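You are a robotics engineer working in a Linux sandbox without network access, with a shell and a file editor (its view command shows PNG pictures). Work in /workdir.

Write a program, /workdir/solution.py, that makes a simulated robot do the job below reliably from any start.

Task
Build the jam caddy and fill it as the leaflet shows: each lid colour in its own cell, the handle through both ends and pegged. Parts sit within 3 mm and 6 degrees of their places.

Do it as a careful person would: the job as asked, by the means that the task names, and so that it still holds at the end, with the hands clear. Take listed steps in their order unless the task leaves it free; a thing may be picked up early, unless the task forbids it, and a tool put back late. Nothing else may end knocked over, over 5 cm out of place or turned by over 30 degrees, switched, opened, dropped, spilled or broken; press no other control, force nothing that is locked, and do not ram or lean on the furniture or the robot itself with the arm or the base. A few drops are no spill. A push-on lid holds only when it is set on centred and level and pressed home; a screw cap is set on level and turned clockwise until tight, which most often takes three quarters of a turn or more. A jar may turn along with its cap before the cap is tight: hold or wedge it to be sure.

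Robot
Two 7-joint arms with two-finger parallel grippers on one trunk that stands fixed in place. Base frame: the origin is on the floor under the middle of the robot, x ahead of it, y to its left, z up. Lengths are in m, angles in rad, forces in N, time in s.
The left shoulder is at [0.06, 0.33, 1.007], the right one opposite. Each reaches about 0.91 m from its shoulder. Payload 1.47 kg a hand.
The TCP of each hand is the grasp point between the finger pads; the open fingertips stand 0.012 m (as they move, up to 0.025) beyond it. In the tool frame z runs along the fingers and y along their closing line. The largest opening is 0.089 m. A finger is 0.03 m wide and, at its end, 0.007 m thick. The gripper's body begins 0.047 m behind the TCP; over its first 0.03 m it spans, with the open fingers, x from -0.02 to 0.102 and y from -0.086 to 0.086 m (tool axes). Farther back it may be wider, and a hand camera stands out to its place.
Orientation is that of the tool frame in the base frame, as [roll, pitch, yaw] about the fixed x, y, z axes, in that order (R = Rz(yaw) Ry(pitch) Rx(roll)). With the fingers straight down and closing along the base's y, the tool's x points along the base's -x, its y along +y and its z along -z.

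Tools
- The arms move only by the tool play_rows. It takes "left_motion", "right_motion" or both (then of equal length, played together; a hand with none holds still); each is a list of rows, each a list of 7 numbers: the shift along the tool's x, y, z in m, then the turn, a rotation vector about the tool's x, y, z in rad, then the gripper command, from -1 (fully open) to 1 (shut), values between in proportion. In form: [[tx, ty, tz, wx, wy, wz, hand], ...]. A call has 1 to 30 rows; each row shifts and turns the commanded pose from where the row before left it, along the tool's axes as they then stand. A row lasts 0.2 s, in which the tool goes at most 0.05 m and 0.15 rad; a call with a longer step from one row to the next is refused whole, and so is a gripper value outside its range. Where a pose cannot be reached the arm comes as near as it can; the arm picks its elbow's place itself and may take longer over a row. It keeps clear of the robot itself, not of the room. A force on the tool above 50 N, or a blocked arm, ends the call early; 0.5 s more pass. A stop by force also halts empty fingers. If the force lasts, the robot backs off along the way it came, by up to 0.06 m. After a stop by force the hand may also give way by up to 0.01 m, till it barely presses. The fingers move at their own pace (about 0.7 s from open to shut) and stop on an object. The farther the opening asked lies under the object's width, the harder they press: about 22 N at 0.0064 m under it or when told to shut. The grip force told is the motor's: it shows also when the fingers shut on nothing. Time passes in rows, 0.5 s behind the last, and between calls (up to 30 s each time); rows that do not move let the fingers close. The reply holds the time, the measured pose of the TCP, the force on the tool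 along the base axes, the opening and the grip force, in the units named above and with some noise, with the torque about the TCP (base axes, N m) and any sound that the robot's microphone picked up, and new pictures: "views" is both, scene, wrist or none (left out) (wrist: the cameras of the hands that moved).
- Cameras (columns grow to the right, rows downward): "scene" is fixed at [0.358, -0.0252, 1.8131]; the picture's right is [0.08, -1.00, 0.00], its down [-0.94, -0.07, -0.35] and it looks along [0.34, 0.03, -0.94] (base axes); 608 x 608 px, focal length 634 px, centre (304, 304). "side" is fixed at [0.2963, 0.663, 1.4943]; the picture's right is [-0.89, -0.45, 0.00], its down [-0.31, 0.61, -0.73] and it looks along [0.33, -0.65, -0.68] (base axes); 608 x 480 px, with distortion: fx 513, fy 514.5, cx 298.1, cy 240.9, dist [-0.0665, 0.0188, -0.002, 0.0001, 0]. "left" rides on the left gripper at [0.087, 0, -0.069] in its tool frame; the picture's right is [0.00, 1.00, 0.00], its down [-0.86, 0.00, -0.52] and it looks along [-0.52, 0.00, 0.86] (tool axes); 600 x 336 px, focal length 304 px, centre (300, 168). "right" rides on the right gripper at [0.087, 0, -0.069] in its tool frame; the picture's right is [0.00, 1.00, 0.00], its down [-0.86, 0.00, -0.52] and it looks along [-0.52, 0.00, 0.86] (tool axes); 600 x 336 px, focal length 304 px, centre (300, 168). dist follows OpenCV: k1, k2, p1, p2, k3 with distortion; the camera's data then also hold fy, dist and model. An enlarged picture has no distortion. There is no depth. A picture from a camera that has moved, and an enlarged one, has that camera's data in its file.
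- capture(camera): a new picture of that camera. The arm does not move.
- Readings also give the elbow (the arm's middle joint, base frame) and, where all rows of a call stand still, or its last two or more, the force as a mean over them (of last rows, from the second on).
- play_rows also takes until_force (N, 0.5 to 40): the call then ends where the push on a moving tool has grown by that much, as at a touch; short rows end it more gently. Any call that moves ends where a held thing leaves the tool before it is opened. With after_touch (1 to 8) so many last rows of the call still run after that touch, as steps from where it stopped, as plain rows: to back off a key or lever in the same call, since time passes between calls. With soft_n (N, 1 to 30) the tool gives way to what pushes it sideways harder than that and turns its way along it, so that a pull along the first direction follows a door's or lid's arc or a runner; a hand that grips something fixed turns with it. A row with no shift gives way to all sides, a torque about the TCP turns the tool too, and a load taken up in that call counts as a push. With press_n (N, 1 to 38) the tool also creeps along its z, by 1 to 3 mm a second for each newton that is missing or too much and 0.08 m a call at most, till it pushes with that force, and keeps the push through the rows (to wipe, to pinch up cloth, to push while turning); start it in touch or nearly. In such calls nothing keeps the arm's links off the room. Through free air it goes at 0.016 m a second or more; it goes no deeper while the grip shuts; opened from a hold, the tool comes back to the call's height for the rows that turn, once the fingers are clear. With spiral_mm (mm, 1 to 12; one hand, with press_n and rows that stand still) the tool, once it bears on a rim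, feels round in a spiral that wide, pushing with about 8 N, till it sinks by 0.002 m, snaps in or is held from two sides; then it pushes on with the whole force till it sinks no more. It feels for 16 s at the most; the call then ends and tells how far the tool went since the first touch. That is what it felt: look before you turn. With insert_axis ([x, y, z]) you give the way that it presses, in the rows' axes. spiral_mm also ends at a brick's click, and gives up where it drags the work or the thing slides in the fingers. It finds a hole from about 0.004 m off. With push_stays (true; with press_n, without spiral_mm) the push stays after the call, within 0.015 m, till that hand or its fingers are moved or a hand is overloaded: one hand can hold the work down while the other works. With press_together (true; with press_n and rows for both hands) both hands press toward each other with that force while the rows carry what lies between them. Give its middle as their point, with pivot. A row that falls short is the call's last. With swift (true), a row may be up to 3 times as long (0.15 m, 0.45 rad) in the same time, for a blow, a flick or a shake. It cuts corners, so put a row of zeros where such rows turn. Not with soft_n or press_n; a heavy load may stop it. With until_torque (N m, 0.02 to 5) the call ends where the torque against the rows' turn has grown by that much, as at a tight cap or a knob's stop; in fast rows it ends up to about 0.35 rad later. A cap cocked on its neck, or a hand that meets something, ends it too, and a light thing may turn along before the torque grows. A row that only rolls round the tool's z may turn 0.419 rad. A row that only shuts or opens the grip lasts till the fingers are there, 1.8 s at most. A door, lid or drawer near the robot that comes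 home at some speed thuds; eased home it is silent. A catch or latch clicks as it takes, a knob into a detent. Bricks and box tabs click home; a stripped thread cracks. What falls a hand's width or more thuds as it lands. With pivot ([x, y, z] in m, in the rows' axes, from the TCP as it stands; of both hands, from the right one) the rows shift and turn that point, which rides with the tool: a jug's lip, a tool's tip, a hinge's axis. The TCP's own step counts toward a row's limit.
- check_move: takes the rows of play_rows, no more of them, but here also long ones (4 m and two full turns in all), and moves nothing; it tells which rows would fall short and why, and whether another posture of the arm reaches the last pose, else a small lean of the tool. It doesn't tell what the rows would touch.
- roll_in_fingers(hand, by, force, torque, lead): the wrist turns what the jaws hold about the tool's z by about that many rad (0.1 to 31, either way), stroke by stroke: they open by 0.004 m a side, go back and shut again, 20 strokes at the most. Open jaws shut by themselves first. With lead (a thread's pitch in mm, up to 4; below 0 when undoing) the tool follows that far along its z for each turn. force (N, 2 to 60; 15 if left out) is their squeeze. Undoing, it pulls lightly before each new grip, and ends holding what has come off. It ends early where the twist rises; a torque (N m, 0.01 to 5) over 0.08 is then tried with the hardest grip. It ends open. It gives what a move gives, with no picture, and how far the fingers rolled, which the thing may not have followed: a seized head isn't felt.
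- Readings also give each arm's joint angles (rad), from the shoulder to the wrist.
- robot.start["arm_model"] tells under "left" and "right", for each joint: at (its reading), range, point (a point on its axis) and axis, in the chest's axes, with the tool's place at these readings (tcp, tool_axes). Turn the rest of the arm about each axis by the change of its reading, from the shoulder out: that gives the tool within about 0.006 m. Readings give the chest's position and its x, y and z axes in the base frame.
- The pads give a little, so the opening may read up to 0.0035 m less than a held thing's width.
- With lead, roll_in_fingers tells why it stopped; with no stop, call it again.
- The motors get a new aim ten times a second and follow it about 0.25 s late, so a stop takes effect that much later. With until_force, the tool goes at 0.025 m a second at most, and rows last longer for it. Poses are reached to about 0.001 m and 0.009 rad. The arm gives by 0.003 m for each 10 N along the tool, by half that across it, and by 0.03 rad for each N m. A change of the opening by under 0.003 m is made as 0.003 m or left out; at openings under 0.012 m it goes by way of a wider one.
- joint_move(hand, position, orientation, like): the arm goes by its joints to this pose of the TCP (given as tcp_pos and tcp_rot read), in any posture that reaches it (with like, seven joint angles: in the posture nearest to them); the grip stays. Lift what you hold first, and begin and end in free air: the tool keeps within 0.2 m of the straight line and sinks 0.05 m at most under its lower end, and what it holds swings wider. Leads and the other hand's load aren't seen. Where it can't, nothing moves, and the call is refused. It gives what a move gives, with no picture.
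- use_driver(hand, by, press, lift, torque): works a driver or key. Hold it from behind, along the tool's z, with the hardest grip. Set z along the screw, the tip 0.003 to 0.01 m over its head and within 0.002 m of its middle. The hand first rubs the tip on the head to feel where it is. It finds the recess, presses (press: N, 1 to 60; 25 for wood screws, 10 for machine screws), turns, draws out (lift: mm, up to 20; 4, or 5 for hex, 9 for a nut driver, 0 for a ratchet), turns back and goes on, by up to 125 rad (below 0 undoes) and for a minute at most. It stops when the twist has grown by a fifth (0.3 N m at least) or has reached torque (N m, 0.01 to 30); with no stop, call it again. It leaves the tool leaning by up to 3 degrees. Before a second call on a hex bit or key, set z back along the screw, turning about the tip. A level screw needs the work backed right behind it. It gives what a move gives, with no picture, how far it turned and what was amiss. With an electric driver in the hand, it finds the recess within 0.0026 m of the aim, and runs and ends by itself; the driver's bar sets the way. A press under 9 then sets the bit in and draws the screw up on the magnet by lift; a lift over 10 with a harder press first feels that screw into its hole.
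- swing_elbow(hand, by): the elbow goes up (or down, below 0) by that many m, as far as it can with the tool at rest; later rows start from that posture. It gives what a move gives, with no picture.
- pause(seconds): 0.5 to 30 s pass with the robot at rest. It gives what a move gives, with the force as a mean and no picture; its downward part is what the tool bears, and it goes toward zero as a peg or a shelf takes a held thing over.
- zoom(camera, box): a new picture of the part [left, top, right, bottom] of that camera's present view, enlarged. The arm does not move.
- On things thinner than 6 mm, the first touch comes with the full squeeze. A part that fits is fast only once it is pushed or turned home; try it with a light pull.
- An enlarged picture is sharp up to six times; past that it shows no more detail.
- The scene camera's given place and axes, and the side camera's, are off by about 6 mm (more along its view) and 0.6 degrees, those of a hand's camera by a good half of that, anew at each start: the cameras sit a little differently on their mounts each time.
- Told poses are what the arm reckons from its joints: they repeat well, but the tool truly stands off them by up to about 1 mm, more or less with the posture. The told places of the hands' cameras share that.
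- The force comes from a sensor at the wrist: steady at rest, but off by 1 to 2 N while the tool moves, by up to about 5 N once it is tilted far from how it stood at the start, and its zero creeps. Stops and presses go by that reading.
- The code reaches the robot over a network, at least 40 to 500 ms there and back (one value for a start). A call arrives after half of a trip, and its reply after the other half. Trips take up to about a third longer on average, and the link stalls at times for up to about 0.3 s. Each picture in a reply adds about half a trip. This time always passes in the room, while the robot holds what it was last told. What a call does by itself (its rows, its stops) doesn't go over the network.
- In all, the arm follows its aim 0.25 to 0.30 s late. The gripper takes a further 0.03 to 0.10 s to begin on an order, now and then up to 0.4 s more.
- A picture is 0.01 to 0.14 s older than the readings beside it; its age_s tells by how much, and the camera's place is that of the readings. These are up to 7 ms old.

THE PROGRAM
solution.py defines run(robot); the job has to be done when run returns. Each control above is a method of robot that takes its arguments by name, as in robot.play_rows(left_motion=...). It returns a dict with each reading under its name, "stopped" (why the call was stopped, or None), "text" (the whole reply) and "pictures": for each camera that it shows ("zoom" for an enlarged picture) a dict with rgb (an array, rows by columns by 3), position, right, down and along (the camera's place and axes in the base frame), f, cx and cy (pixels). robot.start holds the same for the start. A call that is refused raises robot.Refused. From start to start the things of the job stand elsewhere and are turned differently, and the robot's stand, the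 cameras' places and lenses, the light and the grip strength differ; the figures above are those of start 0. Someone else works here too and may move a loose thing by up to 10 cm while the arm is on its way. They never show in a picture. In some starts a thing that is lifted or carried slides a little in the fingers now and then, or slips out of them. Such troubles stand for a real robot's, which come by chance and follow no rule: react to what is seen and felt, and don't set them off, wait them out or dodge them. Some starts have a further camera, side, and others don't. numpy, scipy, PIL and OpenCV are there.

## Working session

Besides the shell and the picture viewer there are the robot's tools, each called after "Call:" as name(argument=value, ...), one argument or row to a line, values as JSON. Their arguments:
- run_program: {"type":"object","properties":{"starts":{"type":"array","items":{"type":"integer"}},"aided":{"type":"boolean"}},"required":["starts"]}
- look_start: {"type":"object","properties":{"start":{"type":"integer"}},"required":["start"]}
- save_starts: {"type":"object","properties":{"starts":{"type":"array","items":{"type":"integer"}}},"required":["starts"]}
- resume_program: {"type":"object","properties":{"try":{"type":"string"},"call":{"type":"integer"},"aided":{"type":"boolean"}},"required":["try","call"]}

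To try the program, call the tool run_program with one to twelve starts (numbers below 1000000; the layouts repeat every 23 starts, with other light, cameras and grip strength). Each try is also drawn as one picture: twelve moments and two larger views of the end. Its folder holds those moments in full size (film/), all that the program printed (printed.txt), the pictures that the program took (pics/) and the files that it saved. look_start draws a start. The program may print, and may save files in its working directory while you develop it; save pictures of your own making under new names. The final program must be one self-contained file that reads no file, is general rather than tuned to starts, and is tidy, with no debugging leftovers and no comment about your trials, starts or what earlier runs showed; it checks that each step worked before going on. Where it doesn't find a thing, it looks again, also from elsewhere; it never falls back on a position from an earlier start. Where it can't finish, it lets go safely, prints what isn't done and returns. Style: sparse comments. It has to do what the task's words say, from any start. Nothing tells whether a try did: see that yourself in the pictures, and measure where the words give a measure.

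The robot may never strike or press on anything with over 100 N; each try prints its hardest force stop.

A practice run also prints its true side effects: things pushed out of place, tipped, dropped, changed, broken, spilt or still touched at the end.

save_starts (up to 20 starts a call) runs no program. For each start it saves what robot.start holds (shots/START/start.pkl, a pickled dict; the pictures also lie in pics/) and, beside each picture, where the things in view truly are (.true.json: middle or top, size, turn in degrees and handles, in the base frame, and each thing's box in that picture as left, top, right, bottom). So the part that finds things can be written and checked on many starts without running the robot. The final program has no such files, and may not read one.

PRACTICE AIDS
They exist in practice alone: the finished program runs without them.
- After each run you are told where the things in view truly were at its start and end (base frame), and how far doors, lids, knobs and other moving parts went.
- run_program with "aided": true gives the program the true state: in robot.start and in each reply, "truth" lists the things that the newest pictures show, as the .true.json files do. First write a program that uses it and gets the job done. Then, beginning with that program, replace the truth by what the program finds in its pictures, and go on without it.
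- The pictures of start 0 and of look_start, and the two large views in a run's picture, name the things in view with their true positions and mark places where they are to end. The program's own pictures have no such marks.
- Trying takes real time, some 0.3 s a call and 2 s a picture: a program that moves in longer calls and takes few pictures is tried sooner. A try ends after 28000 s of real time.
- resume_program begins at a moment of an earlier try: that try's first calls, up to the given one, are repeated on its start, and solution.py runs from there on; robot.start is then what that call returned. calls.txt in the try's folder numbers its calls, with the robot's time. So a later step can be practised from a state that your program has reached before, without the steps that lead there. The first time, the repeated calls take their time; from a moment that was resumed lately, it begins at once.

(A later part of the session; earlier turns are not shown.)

```bash
cd /workdir && cat src/1_geometry.py src/3_arm.py
```

```text
"""Build the jam caddy and fill it as its leaflet shows. Lengths in mm, angles in degrees."""
import itertools
from contextlib import suppress
from functools import cached_property, lru_cache

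import cv2
import numpy as np
from scipy.spatial import ConvexHull
from scipy.spatial.transform import Rotation

# ---------------------------------------------------------------- poses (4 x 4)

norm = np.linalg.norm
inv = np.linalg.inv
UP = np.array([0.0, 0.0, 1.0])


def unit(v):
    return v / max(norm(v), 1e-9)


def span(reach, step):
    return np.arange(-(reach // step), reach // step + 1) * step


def twist(v):
    """Pose from a shift and a rotation vector, or poses from rows of them."""
    v = np.array(v, float)
    T = np.tile(np.eye(4), v.shape[:-1] + (1, 1))
    T[..., :3, :3] = Rotation.from_rotvec(v[..., 3:], degrees=True).as_matrix()
    T[..., :3, 3] = v[..., :3]
    return T


def untwist(T):
    return np.r_[T[:3, 3], Rotation.from_matrix(T[:3, :3]).as_rotvec(degrees=True)]


def shift(x=0.0, y=0.0, z=0.0):
    T = np.eye(4)
    T[:3, 3] = x, y, z
    return T


def turn(x=0.0, y=0.0, z=0.0):
    return twist([0, 0, 0, x, y, z])


def about(point, T):
    return shift(*point) @ T @ shift(*-np.asarray(point))


def apply(T, points):
    return np.asarray(points, float) @ T[..., :3, :3].swapaxes(-1, -2) + (T[:3, 3] if T.ndim == 2 else T[:, None, :3, 3])


def heading(T):
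    """Turn of a thing's long (y) axis about the vertical."""
    return np.degrees(np.arctan2(-T[0, 1], T[1, 1]))


def tilt(T):
    return np.degrees(np.arccos(np.clip(T[2, 2], -1, 1)))


def wrap(angle, period=360.0):
    return (angle + period / 2) % period - period / 2


def blend(A, B, t):
    d = untwist(inv(A) @ B)
    return A @ twist(d * t)


# ---------------------------------------------------------------- shapes

def box(x0, x1, y0, y1, z0, z1):
    return np.array(list(itertools.product((x0, x1), (y0, y1), (z0, z1))), float)


def prism(outline, y0, y1):
    return np.array([(x, y, z) for x, z in outline for y in (y0, y1)], float)


def lathe(*profile, sides=32):
    a = np.arange(sides) * 2 * np.pi / sides
    return np.vstack([np.c_[r * np.cos(a), r * np.sin(a), np.full(sides, z)] for r, z in profile])


class Shape:
    """A union of convex solids, with sample points along its edges."""

    def __init__(self, solids, step=2.0, rings=()):
        hulls = [ConvexHull(s) for s in solids]
        self.solids = [s[h.vertices] for s, h in zip(solids, hulls)]
        self.planes = [np.unique(h.equations.round(5), axis=0) for h in hulls]
        self.balls = [(s.mean(0), norm(s - s.mean(0), axis=1).max()) for s in self.solids]
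        self.corners = np.vstack(self.solids)
        self.middle = (self.corners.min(0) + self.corners.max(0)) / 2
        self.radius = norm(self.corners - self.middle, axis=1).max()
        core = self.middle + np.random.default_rng(0).uniform(-0.45, 0.45, (300, 3)) * np.ptp(self.corners, axis=0)
        self.core = core[self.distance(core) < 0][:150]
        rows = []
        for h in hulls:
            for i, j in ((i, j) for i, near in enumerate(h.neighbors) for j in near if j > i):
                n1, n2 = h.equations[i, :3], h.equations[j, :3]
                if n1 @ n2 < 0.9999:
                    a, b = h.points[np.intersect1d(h.simplices[i], h.simplices[j])]
                    length = norm(b - a)
                    count = max(1, int(length / step))
                    for t in (np.arange(count) + 0.5) / count:
                        rows.append([*(a + t * (b - a)), *((b - a) / length), *n1, *n2,
                                     n1 @ n2 < 0.6, min(1.0, length / step)])
        rows = np.array(rows)
        P, N1, N2 = rows[:, :3], rows[:, 6:9], rows[:, 9:12]
        self.skin = np.vstack([P, self.corners])
        buried = (self.distance(P + 0.4 * N1 - 0.1 * N2) < 0) | (self.distance(P + 0.4 * N2 - 0.1 * N1) < 0)
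        rows = [rows[~buried]]
        for centre, radius, up in rings:
            c, s = np.cos(np.arange(20) * np.pi / 10), np.sin(np.arange(20) * np.pi / 10)
            rows.append(np.c_[centre + radius * np.c_[c, s, 0 * c], -s, c, 0 * c,
                              np.tile([0, 0, up, 0, 0, up, 1, 1.5], (20, 1))])
        rows = np.vstack(rows)
        self.points, self.tangents, self.n1, self.n2 = (rows[:, k:k + 3] for k in (0, 3, 6, 9))
        self.sharp, self.weight = rows[:, 12] > 0, rows[:, 13]

    def distance(self, points):
        """A lower bound of each point's distance; below 0 inside."""
        return np.min([(points @ p[:, :3].T + p[:, 3]).max(1) for p in self.planes], axis=0)

    def hides(self, points, eye, margin):
        hidden = np.zeros(len(points), bool)
        rays = eye - points
        length2 = (rays ** 2).sum(1)
        for planes, (centre, radius) in zip(self.planes, self.balls):
            if (planes[:, :3] @ eye + planes[:, 3]).max() < 8:
                continue
            t = np.clip(((centre - points) * rays).sum(1) / length2, 0, 1)
            k = np.flatnonzero((norm(points + t[:, None] * rays - centre, axis=1) < radius + 4) & ~hidden)
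            if len(k):
                a = points[k] @ planes[:, :3].T + planes[:, 3] - margin
                b = rays[k] @ planes[:, :3].T
                t = -a / np.where(np.abs(b) < 1e-9, 1e-9, b)
                hidden[k] = np.where(b < 0, t, 0).max(1).clip(0) < np.where(b >= 0, t, 1).min(1).clip(None, 1)
        return hidden


def gap(shape_a, pose_a, shape_b, pose_b):
    """Clearance between two placed shapes, up to 30."""
    best = 30.0
    for a, b, T in ((shape_a, shape_b, inv(pose_b) @ pose_a), (shape_b, shape_a, inv(pose_a) @ pose_b)):
        if norm(apply(T, a.middle) - b.middle) > a.radius + b.radius + best:
            break
        P = apply(T, a.skin)
        P = P[((P > b.corners.min(0) - best) & (P < b.corners.max(0) + best)).all(1)]
        if len(P):
            best = min(best, b.distance(P).min())
    return best


def apart(shape, A, B):
    return norm(apply(A, shape.corners) - apply(B, shape.corners), axis=1).max()


# The caddy's axes: x across it (away from the robot), y along it, z up from its underside.
BOARD_Z = 731.0
FLOOR, WALL, PEAK = 8.0, 46.0, 127.8
GABLE_IN, GABLE_OUT = 85.4, 93.3
SLAT_X, NOTCH_Y, CELL_X, CELL_Y = 59.15, 27.85, 30.8, 55.65
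NOTCH_Z, HOLE_Z, PEG_Y = 17.0, 108.7, 102.0
PLANK_H, JAR_H, PEG_SHAFT, PEG_H = 34.0, 58.0, 22.0, 40.0
BOTH = (1, -1)


def frame_solids():
    solids = [box(-70.4, 70.4, -GABLE_OUT, GABLE_OUT, 0, FLOOR)]
    for s in BOTH:
        inner, outer, rib = s * GABLE_IN, s * GABLE_OUT, s * 80.5
        solids += [box(-70.2, 70.2, inner, outer, FLOOR, WALL),
                   prism([(-52.3, WALL), (52.3, WALL), (22, 99.9), (-22, 99.9)], inner, outer),
                   prism([(-22, 117.5), (22, 117.5), (15, PEAK), (-15, PEAK)], inner, outer)]
        for t in BOTH:
            solids += [box(t * 63.3, t * 70.2, rib, inner, FLOOR, WALL),
                       box(t * 6.5, t * 55.0, rib, inner, FLOOR, WALL),
                       box(t * 8.6, t * 22, inner, outer, 99.9, 117.5)]
    return solids


def rails(inner, half_length):
    return Shape([box(s * inner, s * (inner + 6.8), -half_length, half_length, 0, 12) for s in BOTH])


SHAPES = {
    "board": Shape([box(-260, 260, -470, 470, -9, 0)], step=40),
    "frame": Shape(frame_solids()),
    "slat": Shape([np.vstack([box(-3.4, 3.4, -83.7, 83.7, 1, 33), box(-2.4, 2.4, -84.7, 84.7, 1, 33),
                              box(-2.4, 2.4, -83.7, 83.7, 0, PLANK_H)])]),
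    "long divider": Shape([box(-5.9, 5.9, -84.7, 84.7, 0, 16.7), box(-5.9, 5.9, -24.2, 24.2, 16.7, PLANK_H)]
                          + [box(-5.9, 5.9, s * 31.5, s * 84.7, 16.7, PLANK_H) for s in BOTH]),
    "short divider": Shape([box(-2.9, 2.9, -54.5, 54.5, 17.3, PLANK_H)]
                           + [box(-2.9, 2.9, s * 6.6, s * 54.5, 0, 17.3) for s in BOTH]),
    "jar": Shape([lathe((21, 0), (23, 2), (23, 43), (21, 45)), lathe((23, 45), (23, 57.3), (22.3, JAR_H))]),
    "handle": Shape([np.vstack([box(-8, 8, -116.7, 116.7, 2.1, 13.9), box(-5.9, 5.9, -116.7, 116.7, 0, 16),
                                box(-5.7, 5.7, -119, 119, 3.5, 12.5), box(-4.5, 4.5, -119, 119, 2.3, 13.7)])],
                    rings=[((0, s * PEG_Y, z), 3.3, up) for s in BOTH for z, up in ((16, 1), (0, -1))]),
    "peg": Shape([lathe((2, 0), (3, 2), (3, PEG_SHAFT), sides=16),
                  lathe((6.8, PEG_SHAFT), (6.8, PEG_H - 1.3), (5.5, PEG_H), sides=24)], step=1.0),
}
ROUND = ("jar", "peg")
# What bears a round thing's colour: the lid, the head.
MARKS = {"jar": Shape(SHAPES["jar"].solids[1:]), "peg": Shape(SHAPES["peg"].solids[1:])}
HOLDERS = {
    "slat": rails(4.4, 50), "long divider": rails(6.9, 50), "short divider": rails(3.9, 40),
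    "handle": Shape([box(-15, 15, s * 66, s * 77, -10, 0) for s in BOTH]),
    "peg": Shape([lathe((10.5, -1), (10.5, 20))]),
}
# The standing leaflet and the wall on the right, in the board's axes.
SURROUNDINGS = Shape([prism([(75, 0), (220, 275), (230, 0)], -215, 215), box(-500, 300, -560, -520, 0, 700)], step=40)

# ---------------------------------------------------------------- the hand

OPEN = 89.0
POINT_DOWN = turn(y=180)
HAND_CAMERA = shift(87, 0, -69) @ turn(y=-31.21) @ turn(z=90)


def tip_reach(opening):
    """How far the fingertips stand beyond the TCP."""
    return np.sqrt(58 ** 2 - (opening / 2 - 7) ** 2) - 33.1


@lru_cache(maxsize=None)
def hand_shape(opening):
    y, z = opening / 2, tip_reach(opening)
    corner_y, corner_z = np.interp(opening, (0, 46, OPEN), (55, 73, 87)), np.interp(opening, (0, OPEN), (-36, -62))
    solids = [np.vstack([box(-21, 21, -48, 48, -47, -48), box(-29, 29, -50, 50, -90, -91),
                         box(-38, 38, -44, 44, -145, -146)]),
              lathe((46, -146), (50, -290), sides=8),
              box(-56, -28, -17, 17, -120, -79),
              prism([(95, -63), (111, -86), (88, -98), (74, -75)], -14, 14),
              prism([(33, -126), (33, -112), (80, -82), (87, -92)], -6, 6)]
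    for s in BOTH:
        knuckle = box(-1, 1, s * (y + 3), s * (y + 18), z - 52, z - 37)
        solids += [box(-15.5, 15.5, s * y, s * (y + 6.5), z - 38, z),
                   box(-8.5, 8.5, s * (y + 5), s * (y + 12.5), z - 40, z - 7),
                   np.vstack([knuckle * (13, 1, 1), box(-13, 13, s * 12, s * 28, -60, -55)]),
                   np.vstack([knuckle * (8, 1, 1),
                              box(-8, 8, s * (corner_y - 10), s * corner_y, corner_z - 8, corner_z + 3),
                              box(-8, 8, s * 44, s * 50, corner_z - 25, corner_z - 20)])]
    return Shape(solids, step=4.0)


def hand_at(opening):
    return hand_shape(int(round(np.clip(opening, 0, OPEN))))


class Thing:
    """pose is in the axes of parent (the robot if None, a hand's name, another thing); goal in those of base."""

    def __init__(self, kind, pose, colour=None, shape=None, parent=None):
        self.kind, self.pose, self.colour, self.parent = kind, pose, colour, parent
        self.shape = shape or SHAPES[kind]
        self.name = f"{colour} jar" if kind == "jar" else kind
        self.base = self.goal = self.home = None
        self.misses = 0


# ---------------------------------------------------------------- the robot

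UPPER_ARM, FOREARM, WRIST_BACK, WRIST_SIDE = 297.7, 351.2, 247.0, 76.0


class Trouble(Exception):
    """A step that could not be finished."""


def tool(yaw, lean=0.0):
    """Fingers down. At yaw 90 the camera is on the right, at 180 on the far side; leaning raises it."""
    return turn(z=yaw) @ POINT_DOWN @ turn(y=lean)


def raised(T, height):
    return shift(z=height) @ T


def withdrawn(T, distance):
    """The tool drawn back as straight up as its pads allow."""
    way = UP - T[2, 1] * T[:3, 1]
    return shift(*(distance * way / norm(way))) @ T


def camera_at(eye, target, yaw):
    """The tool's pose that points its camera from the eye at the target."""
    along = unit(target - eye)
    right = turn(z=yaw)[:3, 1]
    right = unit(right - along * (right @ along))
    T = shift(*eye)
    T[:3, :3] = np.c_[right, np.cross(along, right), along]
    return T @ inv(HAND_CAMERA)


def steps_between(A, B, stride):
    """Poses from A to B; the hand turns by way of yaw 180, where the wrist has room."""
    a, b = heading(A) % 360, heading(B) % 360
    RA, RB = turn(z=-a) @ shift(*-A[:3, 3]) @ A, turn(z=-b) @ shift(*-B[:3, 3]) @ B
    angle = abs(b - a) + norm(untwist(inv(RA) @ RB)[3:])
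    count = max(1, int(np.ceil(max(norm(B[:3, 3] - A[:3, 3]) / stride, angle / 7.5))))
    return [shift(*(A[:3, 3] + t * (B[:3, 3] - A[:3, 3]))) @ turn(z=a + t * (b - a)) @ blend(RA, RB, t)
            for t in np.arange(1, count + 1) / count]


class Hand:
    def __init__(self, rig, side, start):
        self.rig, self.side, self.sign = rig, side, 1 if side == "left" else -1
        self.shoulder = (np.array(start["chest position"]) + start["arm_model"][side]["point"][1]) * 1000
        self.command, self.load, self.width = -1.0, None, 0.0
        self.read(start)
        self.aim = self.pose

    def read(self, reply):
        if f"{self.side}_tcp_pos" in reply:
            self.pose = shift(*np.array(reply[f"{self.side}_tcp_pos"]) * 1000)
            self.pose[:3, :3] = Rotation.from_euler("xyz", reply[f"{self.side}_tcp_rot"]).as_matrix()
            self.opening = reply[f"{self.side}_width"] * 1000
            self.force = np.array(reply.get(f"{self.side}_mean force", reply[f"{self.side}_ft_force"]))
            self.joints = np.array(reply[f"{self.side}_joint angles"])
            self.elbow = np.array(reply[f"{self.side}_elbow"]) * 1000

    def wrist(self, T):
        """From the shoulder to the end of the forearm."""
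        back = apply(T, (0, 0, -WRIST_BACK)) - self.shoulder
        return back - WRIST_SIDE * unit(back - T[:3, 2] * (back @ T[:3, 2]))

    def spare_reach(self, T):
        return UPPER_ARM + FOREARM - norm(self.wrist(T))

    def wrist_bend(self, T):
        """The angle from the forearm to the tool, with the elbow on top. Near 0 the arm flails."""
        wrist = self.wrist(T)
        length = norm(wrist)
        corner = np.arccos(np.clip((length ** 2 + FOREARM ** 2 - UPPER_ARM ** 2) / (2 * length * FOREARM), -1, 1))
        pitch = np.arcsin(wrist[2] / length) - corner - 0.22
        return np.degrees(np.arccos(np.r_[np.cos(pitch) * unit(wrist[:2]), np.sin(pitch)] @ T[:3, 2]))

    def bearing(self, T):
        x, y, _ = apply(T, (0, 0, -WRIST_BACK)) - self.shoulder
        return np.degrees(np.arctan2(y, x))

    def wrist_turn(self, T):
        return heading(T) % 360 - 180 - self.bearing(T)

    def within_reach(self, T):
        while self.spare_reach(T) < 15:
            T = shift(*(5 * unit(self.shoulder[:2] - T[:2, 3]))) @ T
        return T

    def play(self, steps, guard=None):
        """Play rows. Tells whether they ended at a touch."""
        rows = [[*map(float, s[:3] / 1000), *map(float, np.radians(s[3:])), self.command] for s in steps]
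        options = {f"{self.side}_motion": rows} | ({"until_force": guard} if guard else {})
        stopped = self.rig.call("play_rows", **options)["stopped"] or ""
        if self.load and ("left the tool" in stopped or self.opening < self.width / 2):
            self.aim, thing, self.load = self.pose, self.load, None
            raise Trouble(f"the {thing.name} has slipped from the fingers")
        if "blocked" in stopped or (stopped and not guard and "left the tool" not in stopped):
            self.aim = self.pose
            raise Trouble(f"the {self.side} arm has met something")
        return bool(stopped)

    def move(self, *poses, stride=40.0, guard=None, rest=0):
        """Go through the poses, stopping at a push of guard newtons. Tells whether the hand got there."""
        path = [self.aim]
        for T in poses:
            path += steps_between(path[-1], T, stride)
        steps = [untwist(inv(A) @ B) for A, B in zip(path, path[1:])] + rest * [np.zeros(6)]
        stopped = any(self.play(steps[i:i + 30], guard) for i in range(0, len(steps), 30))
        passed = [blend(A, B, t) for A, B in zip(path, path[1:]) for t in np.linspace(0, 1, 41)] if stopped else path[-1:]
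        aim = min(passed, key=lambda T: norm(untwist(inv(T) @ self.pose)))
        miss = untwist(inv(aim) @ self.pose)
        on_track = norm(miss[:3]) < 3.5 and norm(miss[3:]) < 1.5
        self.aim = aim if on_track else self.pose
        return on_track and not stopped

    def step(self, by, **options):
        return self.move(shift(*by) @ self.aim, **options)

    def trim(self, T, point, way):
        """Bring a point of the tool as near to its place, across way, as the arm's steps of a millimetre allow."""
        for _ in range(2):
            angles = untwist(T @ inv(self.pose))[3:]
            angles[np.abs(angles) < 0.33] = 0
            swing = turn(*angles)
            off = apply(T, point) - self.pose[:3, 3] - apply(swing, self.pose[:3, :3] @ point)
            off = np.where(np.abs(off) < 0.6 + np.abs(way), 0, np.round(off))
            if not (off.any() or angles.any()):
                break
            self.move(shift(*(self.aim[:3, 3] + off)) @ swing @ shift(*-self.aim[:3, 3]) @ self.aim, guard=5)

    def feel(self):
        self.play(np.zeros((3, 6)))
        return self.force

    def grip(self, opening):
        self.command = float(np.clip(1 - 2 * opening / OPEN, -1, 1))
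        self.play(np.zeros((1, 6)))

    def pinch(self, width, loosely=False):
        """Shut the fingers. Tells whether something of that width is between them; if not, they open again."""
        before = self.opening
        self.grip(0)
        least, most = (2.5, width + 6) if loosely else (max(width - 3.5, width / 2), width + 2)
        if least < self.opening < most:
            return True
        self.grip(before)
        return False

    def hold(self, thing, pose):
        thing.parent, thing.pose, self.load, self.width = self.side, pose, thing, self.opening

    def tuck(self):
        """Raise an elbow that has drifted outward."""
        outward = self.sign * unit(np.cross(UP, self.wrist(self.pose)))
        if (self.elbow - self.shoulder) @ outward > 50:
            self.rig.call("swing_elbow", hand=self.side, by=0.1)

    def repose(self, T):
        """Go to T by the joints, ending with the elbow on top."""
        turns = np.radians([-self.bearing(T), self.wrist_turn(T)]) * self.sign
        try:
            self.rig.call("joint_move", hand=self.side, position=(T[:3, 3] / 1000).tolist(),
                          orientation=Rotation.from_matrix(T[:3, :3]).as_euler("xyz").tolist(),
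                          like=[float(turns[0]), 0.0, 0.0, 1.8, 0.0, 1.3, float(turns[1])])
        except Trouble:
            return False
        self.aim = self.pose
        return norm(self.pose[:3, 3] - T[:3, 3]) < 10


class Rig:
    def __init__(self, robot):
        self.robot = robot
        self.hands = {side: Hand(self, side, robot.start) for side in ("left", "right")}
        self.mounts = {camera: Mount() for camera in ("scene", "left", "right")}
        self.lenses = {camera: View(camera, robot.start["pictures"][camera], mount, {})
                       for camera, mount in self.mounts.items()}

    def call(self, name, **arguments):
        try:
            reply = getattr(self.robot, name)(**arguments)
        except self.robot.Refused as refusal:
            raise Trouble(f"a call was refused ({refusal})") from refusal
        for hand in self.hands.values():
            hand.read(reply)
        return reply

    def look(self, camera, points=None, most=4.0):
        """A new picture, enlarged onto the points if any are given."""
        lens = self.lenses[camera]
        size = lens.size
        if points is not None:
            if camera in self.hands:
                lens.told = self.hands[camera].pose @ HAND_CAMERA
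            uv = lens.project(points)[0].clip(0, lens.size)
            low, high = uv.min(0), uv.max(0)
            size = lens.size * np.clip(((high - low + 16) / lens.size).max(), 1 / most, 1)
        if size[0] < 0.9 * lens.size[0]:
            corner = ((low + high - size) / 2).clip(0, lens.size - size)
            reply = self.call("zoom", camera=camera, box=[int(round(v)) for v in (*corner, *(corner + size))])
            picture = reply["pictures"]["zoom"]
        else:
            picture = self.call("capture", camera=camera)["pictures"][camera]
        view = View(camera, picture, lens.mount, {s: (h.pose, h.opening) for s, h in self.hands.items()}, lens.cream)
        lens.cream = view.cream
        return view
```

```bash
cd /workdir && cat src/4_world.py && sed -n 1,330p src/5_job.py
```

```text
# ---------------------------------------------------------------- what stands where

PARTS = ([("handle", "wood")] + [("jar", colour) for colour in LIDS]
         + 2 * [("slat", "paint")] + 2 * [("short divider", "pine")] + [("long divider", "pine")]
         + 2 * [("peg", "pink")])
RESTING = {"handle": 10.0, "peg": 1.0}
TABLE_EDGE, LEAFLET_FOOT = -320, 110
# How far a pose may be off, for the fits.
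ON_BOARD, IN_CADDY = (6, 6, 0.5, 0, 0, 3), (1.5, 1.5, 2, 1, 1, 1)
IN_HAND, HANGING = (0.4, 3, 3, 3, 0.5, 0.3), (0.4, 3, 3, 0.25, 0.25, 0.3)
OWN_VIEW, FAR_VIEW = (0.3, 0.3, 0.3, 0.04, 0.04, 0.04), (1, 1, 1, 0.1, 0.1, 0.1)
HAND_MOUNT, SCENE_MOUNT = (3, 3, 3, 0.4, 0.4, 0.4), (6, 6, 10, 0.6, 0.6, 0.6)


def bare(view, thing, world):
    """The pixels that show the near part of the board, with nothing known on it but the thing."""
    taken = [(o.shape, view.place(o)) for o in world if o is not thing and o.kind not in ("board", "holder")]
    known = ~(view.cover(taken, 2) | view.cover(view.hand_shapes(), 5))
    for board in (o for o in world if o.kind == "board" and o is not thing):
        where = apply(inv(board.pose), view.ground(view.grid * view.size, BOARD_Z))
        near_part = (where[..., 0] > -252) & (where[..., 0] < 62) & (np.abs(where[..., 1]) < 455)
        known &= cv2.resize(near_part.astype(np.float32), view.rgb.shape[1::-1]) > 0.5
    return known


def match(view, thing, world, guesses, reach, turns, cell):
    """The score and pose of each place near the guesses at which the thing's colour shows."""
    known, like, shape = bare(view, thing, world), view.colour(thing.colour), MARKS.get(thing.kind, thing.shape)
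    turns = (0,) if thing.kind in ROUND else turns
    return [peak for guess in guesses for peak in spot(view, shape, like, known, guess, reach, turns, cell)]


def hidden(view, thing, world):
    """Whether too little of the thing would show in the picture to judge by."""
    return len(view.tint(thing, world)) < len(MARKS.get(thing.kind, thing.shape).core) / 5


def sight(view, thing, world, reach=0):
    """Fix a loose thing's pose from one picture, if it shows within reach of where it was. Returns how well it shows."""
    before = thing.pose
    standing = tilt(before) < 0.5 and before[2, 3] < BOARD_Z + 11
    starts = [(before, COARSE[2:])]
    if reach and standing:
        turns, cell = (span(6, 2), 1.0) if reach < 50 else (span(90, 5), 2.0)
        _, seen = match(view, thing, world, [before], reach, turns, cell)[0]
        if thing.kind == "frame":
            wide, turns = span(reach + 15, 1 + reach / 60), span(reach / 4, 1 + reach / 60)
            starts.append((scan([view], thing, world, wide, wide, 0, 0, 0, turns), COARSE[2:]))
        for thing.pose in (before, seen):
            turns = 0 if thing.kind in ROUND else span(4, 1)
            starts.append((scan([view], thing, world, span(10, 1), span(18, 1.5), 0, 0, 0, turns), FINE))
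        starts.append((seen, COARSE))
    elif reach:
        beside = np.array([shift(x, y) for x, y in itertools.product(span(5, 1), repeat=2)])
        starts.append((plainest([view], thing, world, beside @ before), FINE))
    share, tint = settle([view], thing, world, starts, ON_BOARD if standing else 6 * (0.7,))
    coloured = thing.kind == "frame" or tint > (0.1 if share > 0.8 else 0.25)
    if share > (0.62 - 0.17 * tint if reach and standing else 0.45) and (coloured or share > 0.7 and not standing):
        return share
    thing.pose = before
    return 0.0


def register(views, frame, world):
    """Fit the mount of a hand's camera and the frame to that camera's pictures. Tells whether they match."""
    mount, start, results = views[0].mount, raised(frame.pose, BOARD_Z - frame.pose[2, 3]), []
    free = {frame: (6, 6, 0.2, 0, 0, 3), mount: HAND_MOUNT}
    for depth in span(14, 7):
        mount.pose, frame.pose = shift(z=depth), start
        frame.pose = scan(views[:1], frame, world, span(40, 2), span(40, 2), 0, 0, 0, span(3, 1.5))
        for count in range(len(views)):
            share, _ = fit(views[:count + 1], [frame], world, free, (10, 8) * (count > 0) + COARSE)[frame]
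        results.append((share, mount.pose, frame.pose))
    _, mount.pose, frame.pose = max(results, key=lambda result: result[0])
    return fit(views, [frame], world, free | {view: OWN_VIEW for view in views})[frame][0] > 0.65


def sunk(view, thing, world):
    """How deep the thing would reach into any other."""
    others = [o for o in world if o is not thing and o.kind != "holder" and (thing.kind, o.kind) != ("peg", "handle")]
    return -min(gap(thing.shape, thing.pose, o.shape, view.place(o)) for o in others)


def search(views, thing, world):
    """Look for a standing thing all over the board, by its colour and then its edges. Tells whether it shows."""
    tiles = [world[0].pose @ shift(x, y, RESTING.get(thing.kind, 0)) for x in (-190, -50) for y in range(-420, 421, 140)]
    owners = [min(views, key=lambda view: norm(view.project(T[:3, 3])[0] - view.size / 2)) for T in tiles]
    results, tried = [], []
    for turns in ((0,), span(90, 10)):
        found = [(score, pose, view) for view in views for score, pose in
                 match(view, thing, world, [T for T, owner in zip(tiles, owners) if owner is view], 80, turns, 2.0)]
        found.sort(key=lambda peak: -peak[0])
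        for score, pose, view in found[:14]:
            if score >= found[0][0] / 2 and all(apart(thing.shape, pose, other) > 8 for other in tried):
                tried.append(pose)
                thing.pose = pose
                share = sight(view, thing, world, 15) * (sunk(view, thing, world) < 5)
                if share > 0.8:
                    return True
                results.append((share * (1 + 0.4 * tinted([view], thing, world)), share, thing.pose))
        _, share, thing.pose = max(results, key=lambda result: result[0])
        if share > (0.5 if thing.kind in (*ROUND, "frame") else 0.66):
            return True
    return False


def changed(view, before):
    """How much each pixel differs from an earlier picture of the same view, by more than a shadow would."""
    now, then = (np.log(cv2.GaussianBlur(v.rgb.astype(np.float32), (0, 0), 1.5) + 12) for v in (view, before))
    d = now - then - np.median(now - then, axis=(0, 1))
    return np.max([np.ptp(d, axis=2) / 0.22, d.mean(2) / 0.3, d.mean(2) / -1.2], axis=0).clip(0, 1)


def strays(view, thing, world, before=None):
    """Patches of the thing's colour that nothing known explains: area, place, picture and pixels of each."""
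    odd = bare(view, thing, world).astype(np.float32)
    if before:
        new = changed(view, before) * ~view.cover(view.hand_shapes(), 8)
        for other in (o for o in world if o.parent):
            new *= 1 - view.cover([(other.shape, view.place(other))], 3) * (view.colour(other.colour) > 0.2)
        if thing.colour == "pine":
            new *= 1 - view.cover([(o.shape, o.pose) for o in world if o.kind == "frame"], 8) * view.colour("brown")
        odd = np.maximum(odd, new)
    found, least = [], 0.06 * np.sort(np.ptp(MARKS.get(thing.kind, thing.shape).corners, axis=0))[1:].prod()
    for centre, _, pixels in blobs(cv2.GaussianBlur(view.colour(thing.colour) * odd, (0, 0), 1.5), 12):
        point = view.ground(centre, BOARD_Z + 20)
        area = len(pixels) * (view.project(point)[1] / view.f) ** 2
        if area > least and TABLE_EDGE < apply(inv(world[0].pose), point)[0] < LEAFLET_FOOT:
            found.append((area, point, view, pixels))
    return found


def placings(views, thing, pixels):
    """Poses of the thing's coloured part, unrolled, that lie behind these pixels of the last picture."""
    centre, heights = pixels.mean(0), BOARD_Z + np.arange(-6, 150, 3 if thing.kind in ROUND else 6)
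    if thing.kind in ROUND:
        poses, line = [shift(*views[-1].ground(centre, z)) for z in heights], span(3, 3)
    else:
        way = np.linalg.svd(pixels - centre, full_matrices=False)[2][0]
        ends = centre + np.outer(np.percentile((pixels - centre) @ way, (1, 99)), way)
        poses, length = [], np.ptp(thing.shape.corners[:, 1])
        for levels in itertools.product(heights, heights):
            a, b = map(views[-1].ground, ends, levels)
            x, y, z = unit(b - a)
            if norm(b - a) < length + 20:
                poses += [shift(*(a + b) / 2) @ turn(z=np.degrees(np.arctan2(-x, y))) @ turn(x=np.degrees(np.arcsin(z)))
                          @ shift(y=s * (length - norm(b - a)) / 2) for s in (-1, 0, 1)]
        line = span(length / 2 - 5, 8)
    if not poses:
        return np.zeros((0, 4, 4))
    poses, votes, seen = np.array(poses), 0, 1
    for view in views:
        uv = view.project(apply(poses, np.outer(line, (0, 1, 0))))[0]
        known = view.inside(uv) * (1 - sample(view.cover(view.hand_shapes(), 4).astype(np.float32), uv))
        votes, seen = votes + (known * sample(view.colour(thing.colour), uv)).sum(1), seen + known.sum(1)
    return poses[votes / seen > max(0.3, 0.8 * (votes / seen).max())]


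def neck(views, pose):
    """How plainly the pale neck of a lying jar shows between lid and jam."""
    crest = 23 * unit(pose[2, :3] * (1, 1, 0)) + np.outer((37, 51, 42, 44, 46), UP)
    lines = np.array([apply(pose @ turn(z=a), crest) for a in span(40, 20)])
    pale = np.vstack([sample(view.tones.min(2), view.project(lines)[0]) for view in views])
    return np.median(pale[:, 2:].max(1) - pale[:, :2].max(1))


def recognise(views, thing, world, pixels):
    """Fit the thing, in any attitude, to a patch of its colour in the last picture. Tells whether it matches."""
    shape, mark, results = thing.shape, MARKS.get(thing.kind, thing.shape), []

    def judge(pose):
        thing.pose = raised(pose, max(0.0, BOARD_Z - apply(pose, shape.corners)[:, 2].min()))
        thing.pose = scan(views, thing, world, span(10, 2), span(15, 2.5), span(12, 2), 0, 0, 0)
        share, weight = fit(views, [thing], world, {thing: (10, 10, 10, 15, 15, 15)}, COARSE)[thing]
        tint = tinted(views, thing, world)
        explained = views[-1].cover([(shape, thing.pose)], 4)[pixels[:, 1], pixels[:, 0]].mean()
        depth = sunk(views[0], thing, world)
        worth = (share - 0.35) * weight * (0.5 + tint) * (0.5 + explained) * np.clip(1.5 - depth / 4, 0.1, 1)
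        plain = share > 0.5 and tint > (0.1 if share > 0.7 else 0.4)
        results.append((worth, plain and explained > 0.5 and depth < 3, thing.pose))

    poses = placings(views, thing, pixels)
    if not len(poses):
        return False
    if thing.kind in ROUND:
        attitudes = [np.eye(4), turn(x=180)] + [turn(z=a) @ turn(x=b) for a in range(0, 360, 30) for b in (45, 90)]
    else:
        attitudes = [turn(y=a) for a in range(0, 180, 15)]
    for T in attitudes:
        rolled = poses @ T @ shift(*-mark.middle)
        thing.pose = rolled[len(rolled) // 2]
        judge(plainest(views, thing, world, rolled))
    flip = about(shape.middle, turn(y=180))
    twins = {"peg": about(mark.middle, turn(x=180)), "handle": about(shape.middle, turn(y=90))}
    for _, _, pose in sorted(results, key=lambda result: -result[0])[:3]:
        judge(pose @ twins.get(thing.kind, flip))
    _, matches, pose = max(results, key=lambda result: result[0])
    if thing.kind == "jar" and 45 < tilt(pose) < 135:
        pose = max(pose, pose @ flip, key=lambda T: neck(views, T))
    elif thing.kind in ("jar", "slat", "handle"):
        pose = min(pose, pose @ flip, key=tilt)
    clear = apply(pose, shape.corners)[:, 2].min() - BOARD_Z
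    thing.pose = raised(pose, -clear if -4 < clear < 5.5 else 0)
    return matches
# ---------------------------------------------------------------- grasps

# Width between the pads, then the choices: fingertip height, offset along the thing, lean of the hand.
GRASPS = {
    "slat": (6.8, (15,), (0,), (25, 20, 15, 30)),
    "long divider": (11.8, (15,), (0, -8), (20, 15, 25)),
    "short divider": (5.8, (15,), (31, 27, 35), (20, 15, 25)),
    "jar": (45.0, (43, 46, 48), (0,), (10, 0, 20)),
    "handle": (16.0, (-2, 2), (95,), (10, 0, 20)),
    "peg": (14.0, (24, 26), (0, 6, 11), (20, 10, 15)),
}
TOP, FLANK, BOTTOM = 0, 1, 2


def grasp(width, height, offset, lean):
    """The tool's pose in the axes of a thing that it pinches across x."""
    height += 15.5 * np.sin(np.radians(abs(lean)))
    return shift(0, offset, height) @ tool(90, lean) @ shift(z=-tip_reach(width))


def grasps(kind, side):
    """The width and the tool's pose, in the thing's axes, of each grasp from that side of it."""
    if side == TOP:
        width, *choices = GRASPS[kind]
        return [(width, grasp(width, *choice)) for choice in itertools.product(*choices)]
    if kind in ROUND:
        width, height, depth = (46.0, 19, 10) if kind == "jar" else (6.0, 1, 3)
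        return [(width, shift(z=height) @ tool(90, s * 90 + lean) @ shift(z=depth - tip_reach(width)))
                for lean in (0, 12, -12) for s in BOTH if side == FLANK]
    thick, length, high = np.ptp(SHAPES[kind].corners, axis=0)
    width, depth = (high, thick) if side == FLANK else (thick, high)
    return [(width, shift(z=high / 2) @ turn(y=s * 90 * side) @ grasp(width, max(1 - depth / 2, -8), offset, lean))
            for offset in (length / 2 - 17, 17 - length / 2, 0) for lean in (0, 10) for s in BOTH]


def spins(kind):
    """The turns that leave a thing looking the same."""
    return [turn(z=a) for a in range(0, 360, 15 if kind in ROUND else 180)]


def cheapest(options):
    return min(options, key=lambda option: option[0], default=(np.inf,))


# ---------------------------------------------------------------- the job

# Heights over its goal: where a thing is aimed from, and where it meets a rim.
RIMS = {"slat": (42, 38), "long divider": (42, 38), "short divider": (38, 34, NOTCH_Z), "jar": (44, 36), "peg": (34, 21)}
# How far short of its goal a thing is first let go.
SHORT = {"handle": (0, -18, 0), "peg": (0, 0, 10)}
NUDGES = ((1, 0), (-1, 0), (0, 1), (0, -1), (1, 1), (-1, -1), (-1, 1), (1, -1), (2, 0), (-2, 0), (0, 2), (0, -2))
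# The six ranges over which a thing may have slid: in the fingers, and in the caddy.
SLIDES = {kind: (0, span(21, 1.5), span(14, 2), 0 if kind == "jar" else span(14, 2), 0, 0) for kind in GRASPS}
PLAY = {"handle": (0, span(14, 1), 0, 0, 0, 0), "peg": (span(8, 2), span(8, 2), np.arange(0, 15, 1.5), 0, 0, 0)}
# The two directions in which the nudges go.
LEVEL, UPRIGHT, SIDEWAYS = np.array([((1, 0, 0), (0, 1, 0)), ((1, 0, 0), (0, 0, 1)), ((0, 1, 0), (0, 0.5, 0))])
TRAVEL_Z = BOARD_Z + PEAK + 25
WORKPLACE = (-180, 0, 0)
USELESS, IN_PLACE = 9.0, 4.0


class Job:
    def __init__(self, robot):
        self.rig = Rig(robot)
        self.hands = self.left, self.right = tuple(self.rig.hands.values())
        self.world, self.racks, self.parts, self.done = [], {}, [], []
        self.board = self.frame = None
        self.earlier = 3 * [None]

    def other(self, hand):
        return self.right if hand is self.left else self.left

    def nearest_hand(self, point):
        return self.left if point[1] > self.frame.pose[1, 3] else self.right

    def place(self, thing):
        if thing.parent is None:
            return thing.pose
        if isinstance(thing.parent, str):
            return self.rig.hands[thing.parent].pose @ thing.pose
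        return self.place(thing.parent) @ thing.pose

    def attach(self, thing, parent):
        pose = self.place(thing)
        thing.pose, thing.parent = inv(self.place(parent)) @ pose if parent else pose, parent

    def lose(self, thing):
        self.attach(thing, None)
        self.world.remove(thing)

    def misfit(self, thing):
        """How far a thing is from its goal, and the spin that brings its axes round to the goal's."""
        off = inv(self.place(thing.base) @ thing.goal) @ self.place(thing)
        spin = turn(z=-(heading(off) if thing.kind in ROUND else 180 * round(heading(off) / 180)))
        return apart(thing.shape, off @ spin, np.eye(4)), spin

    # ------------------------------------------------------------ planning

    def clearance(self, shape, T, thing=None):
        """The room round a shape at T. The board's height is well known, so it may come closer."""
        return min(gap(shape, T, SURROUNDINGS, self.board.pose),
                   *(gap(shape, T, o.shape, self.place(o)) + 3 * (o is self.board) for o in self.world if o is not thing))

    def strain(self, hand, T, opening, thing=None):
        """How awkward a pose of the hand is, by reach, wrist, slant, nearness to the wall and clearance."""
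        spare, outward = hand.spare_reach(T), -apply(inv(self.board.pose) @ T, (0, 0, -WRIST_BACK))[1]
        cost = sum(max(0, excess) ** 2 for excess in (
            (45 - spare) / 14, (14 - spare) / 2, (abs(hand.wrist_turn(T)) - 95) / 24,
            (abs(heading(T) % 360 - 180) - 140) / 8, (30 - hand.wrist_bend(T)) / 5, (134 - tilt(T)) / 3.5,
            (outward - 400) / 18))
        if cost < USELESS + 6:
            cost += (max(0, 5 - self.clearance(hand_at(opening), T, thing)) / 1.6) ** 2
        return cost

    def post(self, hand, thing):
        """Where the hand's camera sees the other hand set the thing in."""
        if thing.kind == "peg":
            end = apply(self.frame.pose, (0, thing.goal[1, 3], PEAK))
            return camera_at(end + (-30, 240 * hand.sign, 150), end - 20 * UP, -85 * hand.sign)
        aside = hand.sign * (70 if thing.kind == "short divider" else np.clip(1.4 * thing.goal[1, 3] * hand.sign, 0, 140))
        middle = self.frame.pose[:3, 3]
        return camera_at(middle + (-140, 210 * hand.sign + aside, 275), middle + (0, aside / 2, 60), -70 * hand.sign)

    def ending(self, hand, thing, width, H):
        """The strain of setting the thing in with this grasp, its goal spun to suit, and the tool there."""
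        options, post = [], self.post(self.other(hand), thing)
        for goal in (thing.goal @ spin for spin in spins(thing.kind)):
            T = self.place(thing.base) @ shift(*SHORT.get(thing.kind, (0, 0, 0))) @ goal @ H
            cost = self.strain(hand, T, width + 8, thing)
            if thing.kind == "handle" and (hand is self.left or (goal @ H)[1, 3] > -80):
                cost = np.inf
            if thing.kind == "peg":  # It can tip between the pads, so it is best watched along their closing line.
                cost += (3 - 3 * abs(T[1, 1])) ** 2
            if cost < USELESS:
                room = min(gap(hand_at(OPEN), raised(T, z), hand_at(OPEN), post) for z in (50, 110))
                cost += (max(0, 25 - room) / 8) ** 2
            options.append((cost, goal, T))
        return cheapest(options)

    def choose(self, thing):
        """Hand, width, tool and thing in tool for the easiest pick, if possible one that suits the goal too."""
        hands = sorted(self.hands, key=lambda hand: -hand.sign * (thing.pose[1, 3] - self.frame.pose[1, 3]))
        rolls = (0,) if thing.kind in ROUND else (0, 5, -5)
        for (side, direct), hand in itertools.product(((TOP, 1), (TOP, 0), (FLANK, 0), (BOTTOM, 0)), hands):
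            options = []
            for rank, (width, H) in enumerate(grasps(thing.kind, side)):
                end, _, liked = self.ending(hand, thing, width, H) if direct else (0, None, tool(180))
                if end < USELESS:
                    cost, T = cheapest(
                        (self.strain(hand, T, width + 16, thing) + abs(roll) / 4 + 1 - T[:3, 2] @ liked[:3, 2]
                         + abs(heading(T) % 360 - heading(liked) % 360) / 300, T)
                        for spin in spins(thing.kind) for roll in rolls
                        for T in [thing.pose @ spin @ shift(z=6) @ turn(y=roll) @ shift(z=-6) @ H])
                    if cost < USELESS - 1:
                        options.append((max(cost, end) + 0.3 * min(cost, end) + 0.05 * rank, hand, width, T, inv(H)))
                    if cheapest(options)[0] < 0.6:
                        break
            cost, *best = cheapest(options)
            if cost < USELESS + 2:
                return best
        return None

    def choose_anyhow(self, thing):
        """Hand, width, tool and thing in tool for a pinch from above, however askew or far off the thing lies."""
        x, y, _ = thing.pose[:3, 2 if thing.kind in ROUND else 1]
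        axes = shift(*apply(thing.pose, thing.shape.middle)) @ turn(z=np.degrees(np.arctan2(-x, y)))
        options, skin = [], apply(inv(axes) @ thing.pose, thing.shape.skin)
        pitch, angle = (3, 15) if thing.kind == "peg" else (8, 90)
        places = [(spin, offset) for spin in range(0, 360, angle)
                  for offset in span(apply(turn(z=-spin), skin)[:, 1].max() + 4, pitch)]
        for (spin, offset), roll, lean in itertools.product(places, (0, 15, -15), span(40, 20)):
            centre = turn(z=spin) @ shift(y=offset)
            near = apply(inv(centre), skin)
            near = near[np.abs(near[:, 1]) < 15]
            for height in np.arange(near[:, 2].min() + 1, near[:, 2].mean(), 5) if len(near) else ():
                tip = centre @ shift(z=height + 15.5 * np.sin(np.radians(abs(lean))) + abs(roll) / 3)
                tip = tip @ turn(y=roll) @ tool(90, lean)
                P = apply(inv(tip), skin)
                within = P[(np.abs(P[:, 0]) < 13) & (P[:, 2] < -2.5), 1]
                touched = P[(np.abs(P[:, 0]) < 18) & (P[:, 2] < 2), 1]
                if len(within) and np.ptp(touched) - 2 < np.ptp(within) < 65:
                    width, middle = np.ptp(within), (within.min() + within.max()) / 2
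                    cost = (abs(offset) / 30 + (height - near[:, 2].min()) / 5 + (lean / 30) ** 2 + abs(roll) / 8
                            + min(spin % 180, -spin % 180) / 45)
                    options += [(cost + abs(aside) / 8, width, axes @ tip @ shift(0, middle + aside, -tip_reach(width)))
                                for aside in span(4, 4)]
        best = (USELESS + 6,)
        for (cost, width, T), hand in itertools.product(sorted(options, key=lambda option: option[0]), self.hands):
            cost += 3 * (hand is not self.nearest_hand(thing.home))
            if cost < best[0]:
                best = cheapest([best, (cost + self.strain(hand, T, width + 12), hand, width, T, inv(T) @ thing.pose)])
        if len(best) == 1:
            raise Trouble(f"there is no way to take the {thing.name}")
        return best[1:]

    def meeting(self, giver, thing):
        """Where the held thing is to be for the other hand to take it, and that hand's width and grasp."""
        taker, S, options = self.other(giver), inv(thing.pose), []
        middle = shift(self.frame.pose[0, 3], self.frame.pose[1, 3], TRAVEL_Z + 70)
        for side in (TOP, FLANK):
            for rank, (width, plain) in enumerate(grasps(thing.kind, side)):
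                end = min(self.ending(taker, thing, width, plain)[0], 20) if side == TOP else 40
                end += rank * (thing.kind == "peg")
                for H in (spin @ plain for spin in spins(thing.kind)):
                    up = -S[:3, 2] - H[:3, 2]
                    room = min(gap(hand_at(giver.opening + 12), S @ shift(z=-a), hand_at(width + 16), H @ shift(z=-b))
                               for a, b in ((0, 0), (0, 35), (35, 0))) if norm(up) > 1.1 else 0
                    if room > 3:
                        ahead = unit(np.cross(H[:3, 2] - S[:3, 2] + (S - H)[:3, 3] / 300, up)) * giver.sign
                        axes = np.eye(4)
                        axes[:3, :3] = ahead, np.cross(unit(up), ahead), unit(up)
                        for angle in span(45, 15):
                            M = middle @ turn(z=angle) @ axes @ shift(*-(S + H)[:3, 3] / 2)
                            cost = max(self.strain(h, M @ G, width, thing) for h, G in ((giver, S), (taker, H)))
                            if cost < USELESS:
                                options.append((cost + end + (angle / 25) ** 2 + 20 / room, M, width, H))
        return cheapest(options)[1:]

    # ------------------------------------------------------------ moving

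    def on_own_side(self, hand, T):
        return hand.sign * (T[1, 3] - self.frame.pose[1, 3]) > 100

    def above(self, hand, T):
        body = [hand_at(0).corners, hand_at(OPEN).corners]
        if hand.load:
            body.append(apply(hand.load.pose, hand.load.shape.corners))
        return hand.within_reach(raised(T, max(0.0, TRAVEL_Z - apply(T, np.vstack(body))[:, 2].min())))

    def roomy(self, hand, T):
        """Whether the hand can come down to T without feeling its way."""
        return tilt(T) > 148 and self.clearance(hand_at(hand.opening), T, hand.load) > 10

    def travel(self, hand, T):
        """Go to T over the top of everything."""
        hand.tuck()
        if apart(hand_at(0), hand.pose, T) < 25:
            hand.move(T)
        else:
            start, stride = self.above(hand, hand.aim), 30 if hand.load else 45
            across = [self.above(hand, S) for S in steps_between(start, self.above(hand, T), 0.9 * stride)]
            if self.roomy(hand, T) or across[-1][2, 3] < T[2, 3] + 5:
                hand.move(start, *across, T, stride=stride)
            elif hand.move(start, *across, stride=stride):
                hand.move(T, guard=8)
            hand.tuck()
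        if norm((hand.pose - T)[:3, 3]) > 15:
            raise Trouble(f"the {hand.side} hand does not get where it is sent")
        hand.aim = shift(*(hand.pose - hand.aim)[:3, 3]) @ hand.aim

    def park(self, hand):
        """Take the hand out of the way, and what it holds to a place over the board."""
        T = shift(400, 150 * hand.sign, 850) @ tool(180 - 90 * hand.sign)
        if hand.load:
            place = apply(self.board.pose, (-170, 230 * hand.sign, 0)) - hand.aim[:3, 3]
            self.travel(hand, self.above(hand, shift(*place) @ hand.aim))
        elif apart(hand_at(0), hand.pose, T) > 20:
            if hand.pose[0, 3] > 500 and abs(hand.joints[6]) < 2.3:
                self.travel(hand, self.above(hand, T))
            elif hand.pose[0, 3] > 500:
                hand.move(raised(hand.aim, max(0.0, 980 - hand.aim[2, 3])), guard=10)
                hand.repose(raised(T, 130))
            if not hand.repose(T):
                self.travel(hand, T)

    def watch(self, hand, thing):
        T = self.post(hand, thing)
        if apart(hand_at(0), hand.pose, T) > 20:
            self.travel(hand, T)

    # ------------------------------------------------------------ seeing

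    def thirds(self):
        """Overlapping pictures of the table, with both hands out of them."""
        for hand in self.hands:
            self.park(hand)
        return [self.rig.look("scene", apply(self.board.pose, box(-280, 80, y - 260, y + 260, 0, 40)))
                for y in span(260, 260)]

    def circle(self, hand, point, sides=4):
        """Pictures of a point from several sides."""
        views = []
        for yaw, lean, distance in ((90, 42, 270), (100, 0, 230), (180, 20, 200), (255, 10, 230))[:sides]:
            T = tool(yaw * hand.sign, lean)
            T = shift(*(point - apply(T @ HAND_CAMERA, (0, 0, distance)))) @ T
            T = self.above(hand, T)
            while gap(hand_at(OPEN), T, SURROUNDINGS, self.board.pose) < 25:
                T = shift(*(10 * unit(np.array([550, 0]) - T[:2, 3]))) @ T
            if hand.wrist_bend(T) > 12:
                self.travel(hand, T)
                views.append(self.rig.look(hand.side))
        return views

    def survey(self):
        """Find the board and the frame with the scene camera."""
        for hand in self.hands[::-1]:
            self.park(hand)
        self.rig.mounts["scene"].pose = np.eye(4)
        self.board = Thing("board", shift(790, 0, BOARD_Z), "cream")
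        _, self.board.pose = match(self.rig.look("scene"), self.board, [], [self.board.pose], 150, span(8, 1), 3.0)[0]
        self.frame = Thing("frame", self.board.pose, "wood")
        self.world = [self.board, self.frame]
        search(self.thirds(), self.frame, self.world)

    def find_parts(self):
        things, views = [Thing(kind, self.frame.pose, colour) for kind, colour in PARTS], self.thirds()
        for thing in things:
            if search(views, thing, self.world):
                self.world.append(thing)
        for thing in things:
            if thing not in self.world:
                self.locate(thing)
        self.racks = {t: Thing("holder", t.pose, shape=HOLDERS[t.kind]) for t in things if t.kind in HOLDERS}
        self.world += self.racks.values()
        self.earlier = views
        return sorted(things, key=lambda thing: thing.pose[0, 3])

    def read_leaflet(self):
        leaflet = apply(self.board.pose, box(50, 250, -250, 200, 0, 150))
        plan = read_plan(self.rig.look("scene", leaflet), self.board.pose)
        for y in (-100, 0):
            if not plan:
                eye, target = apply(self.board.pose, [(-110, y, 300), (110, y, 60)])
                self.travel(self.right, self.right.within_reach(camera_at(eye, target, 290)))
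                plan = read_plan(self.rig.look("right"), self.board.pose)
        if not plan:
            raise Trouble("the leaflet cannot be read")
        return plan

    def calibrate(self, hand, sides):
```

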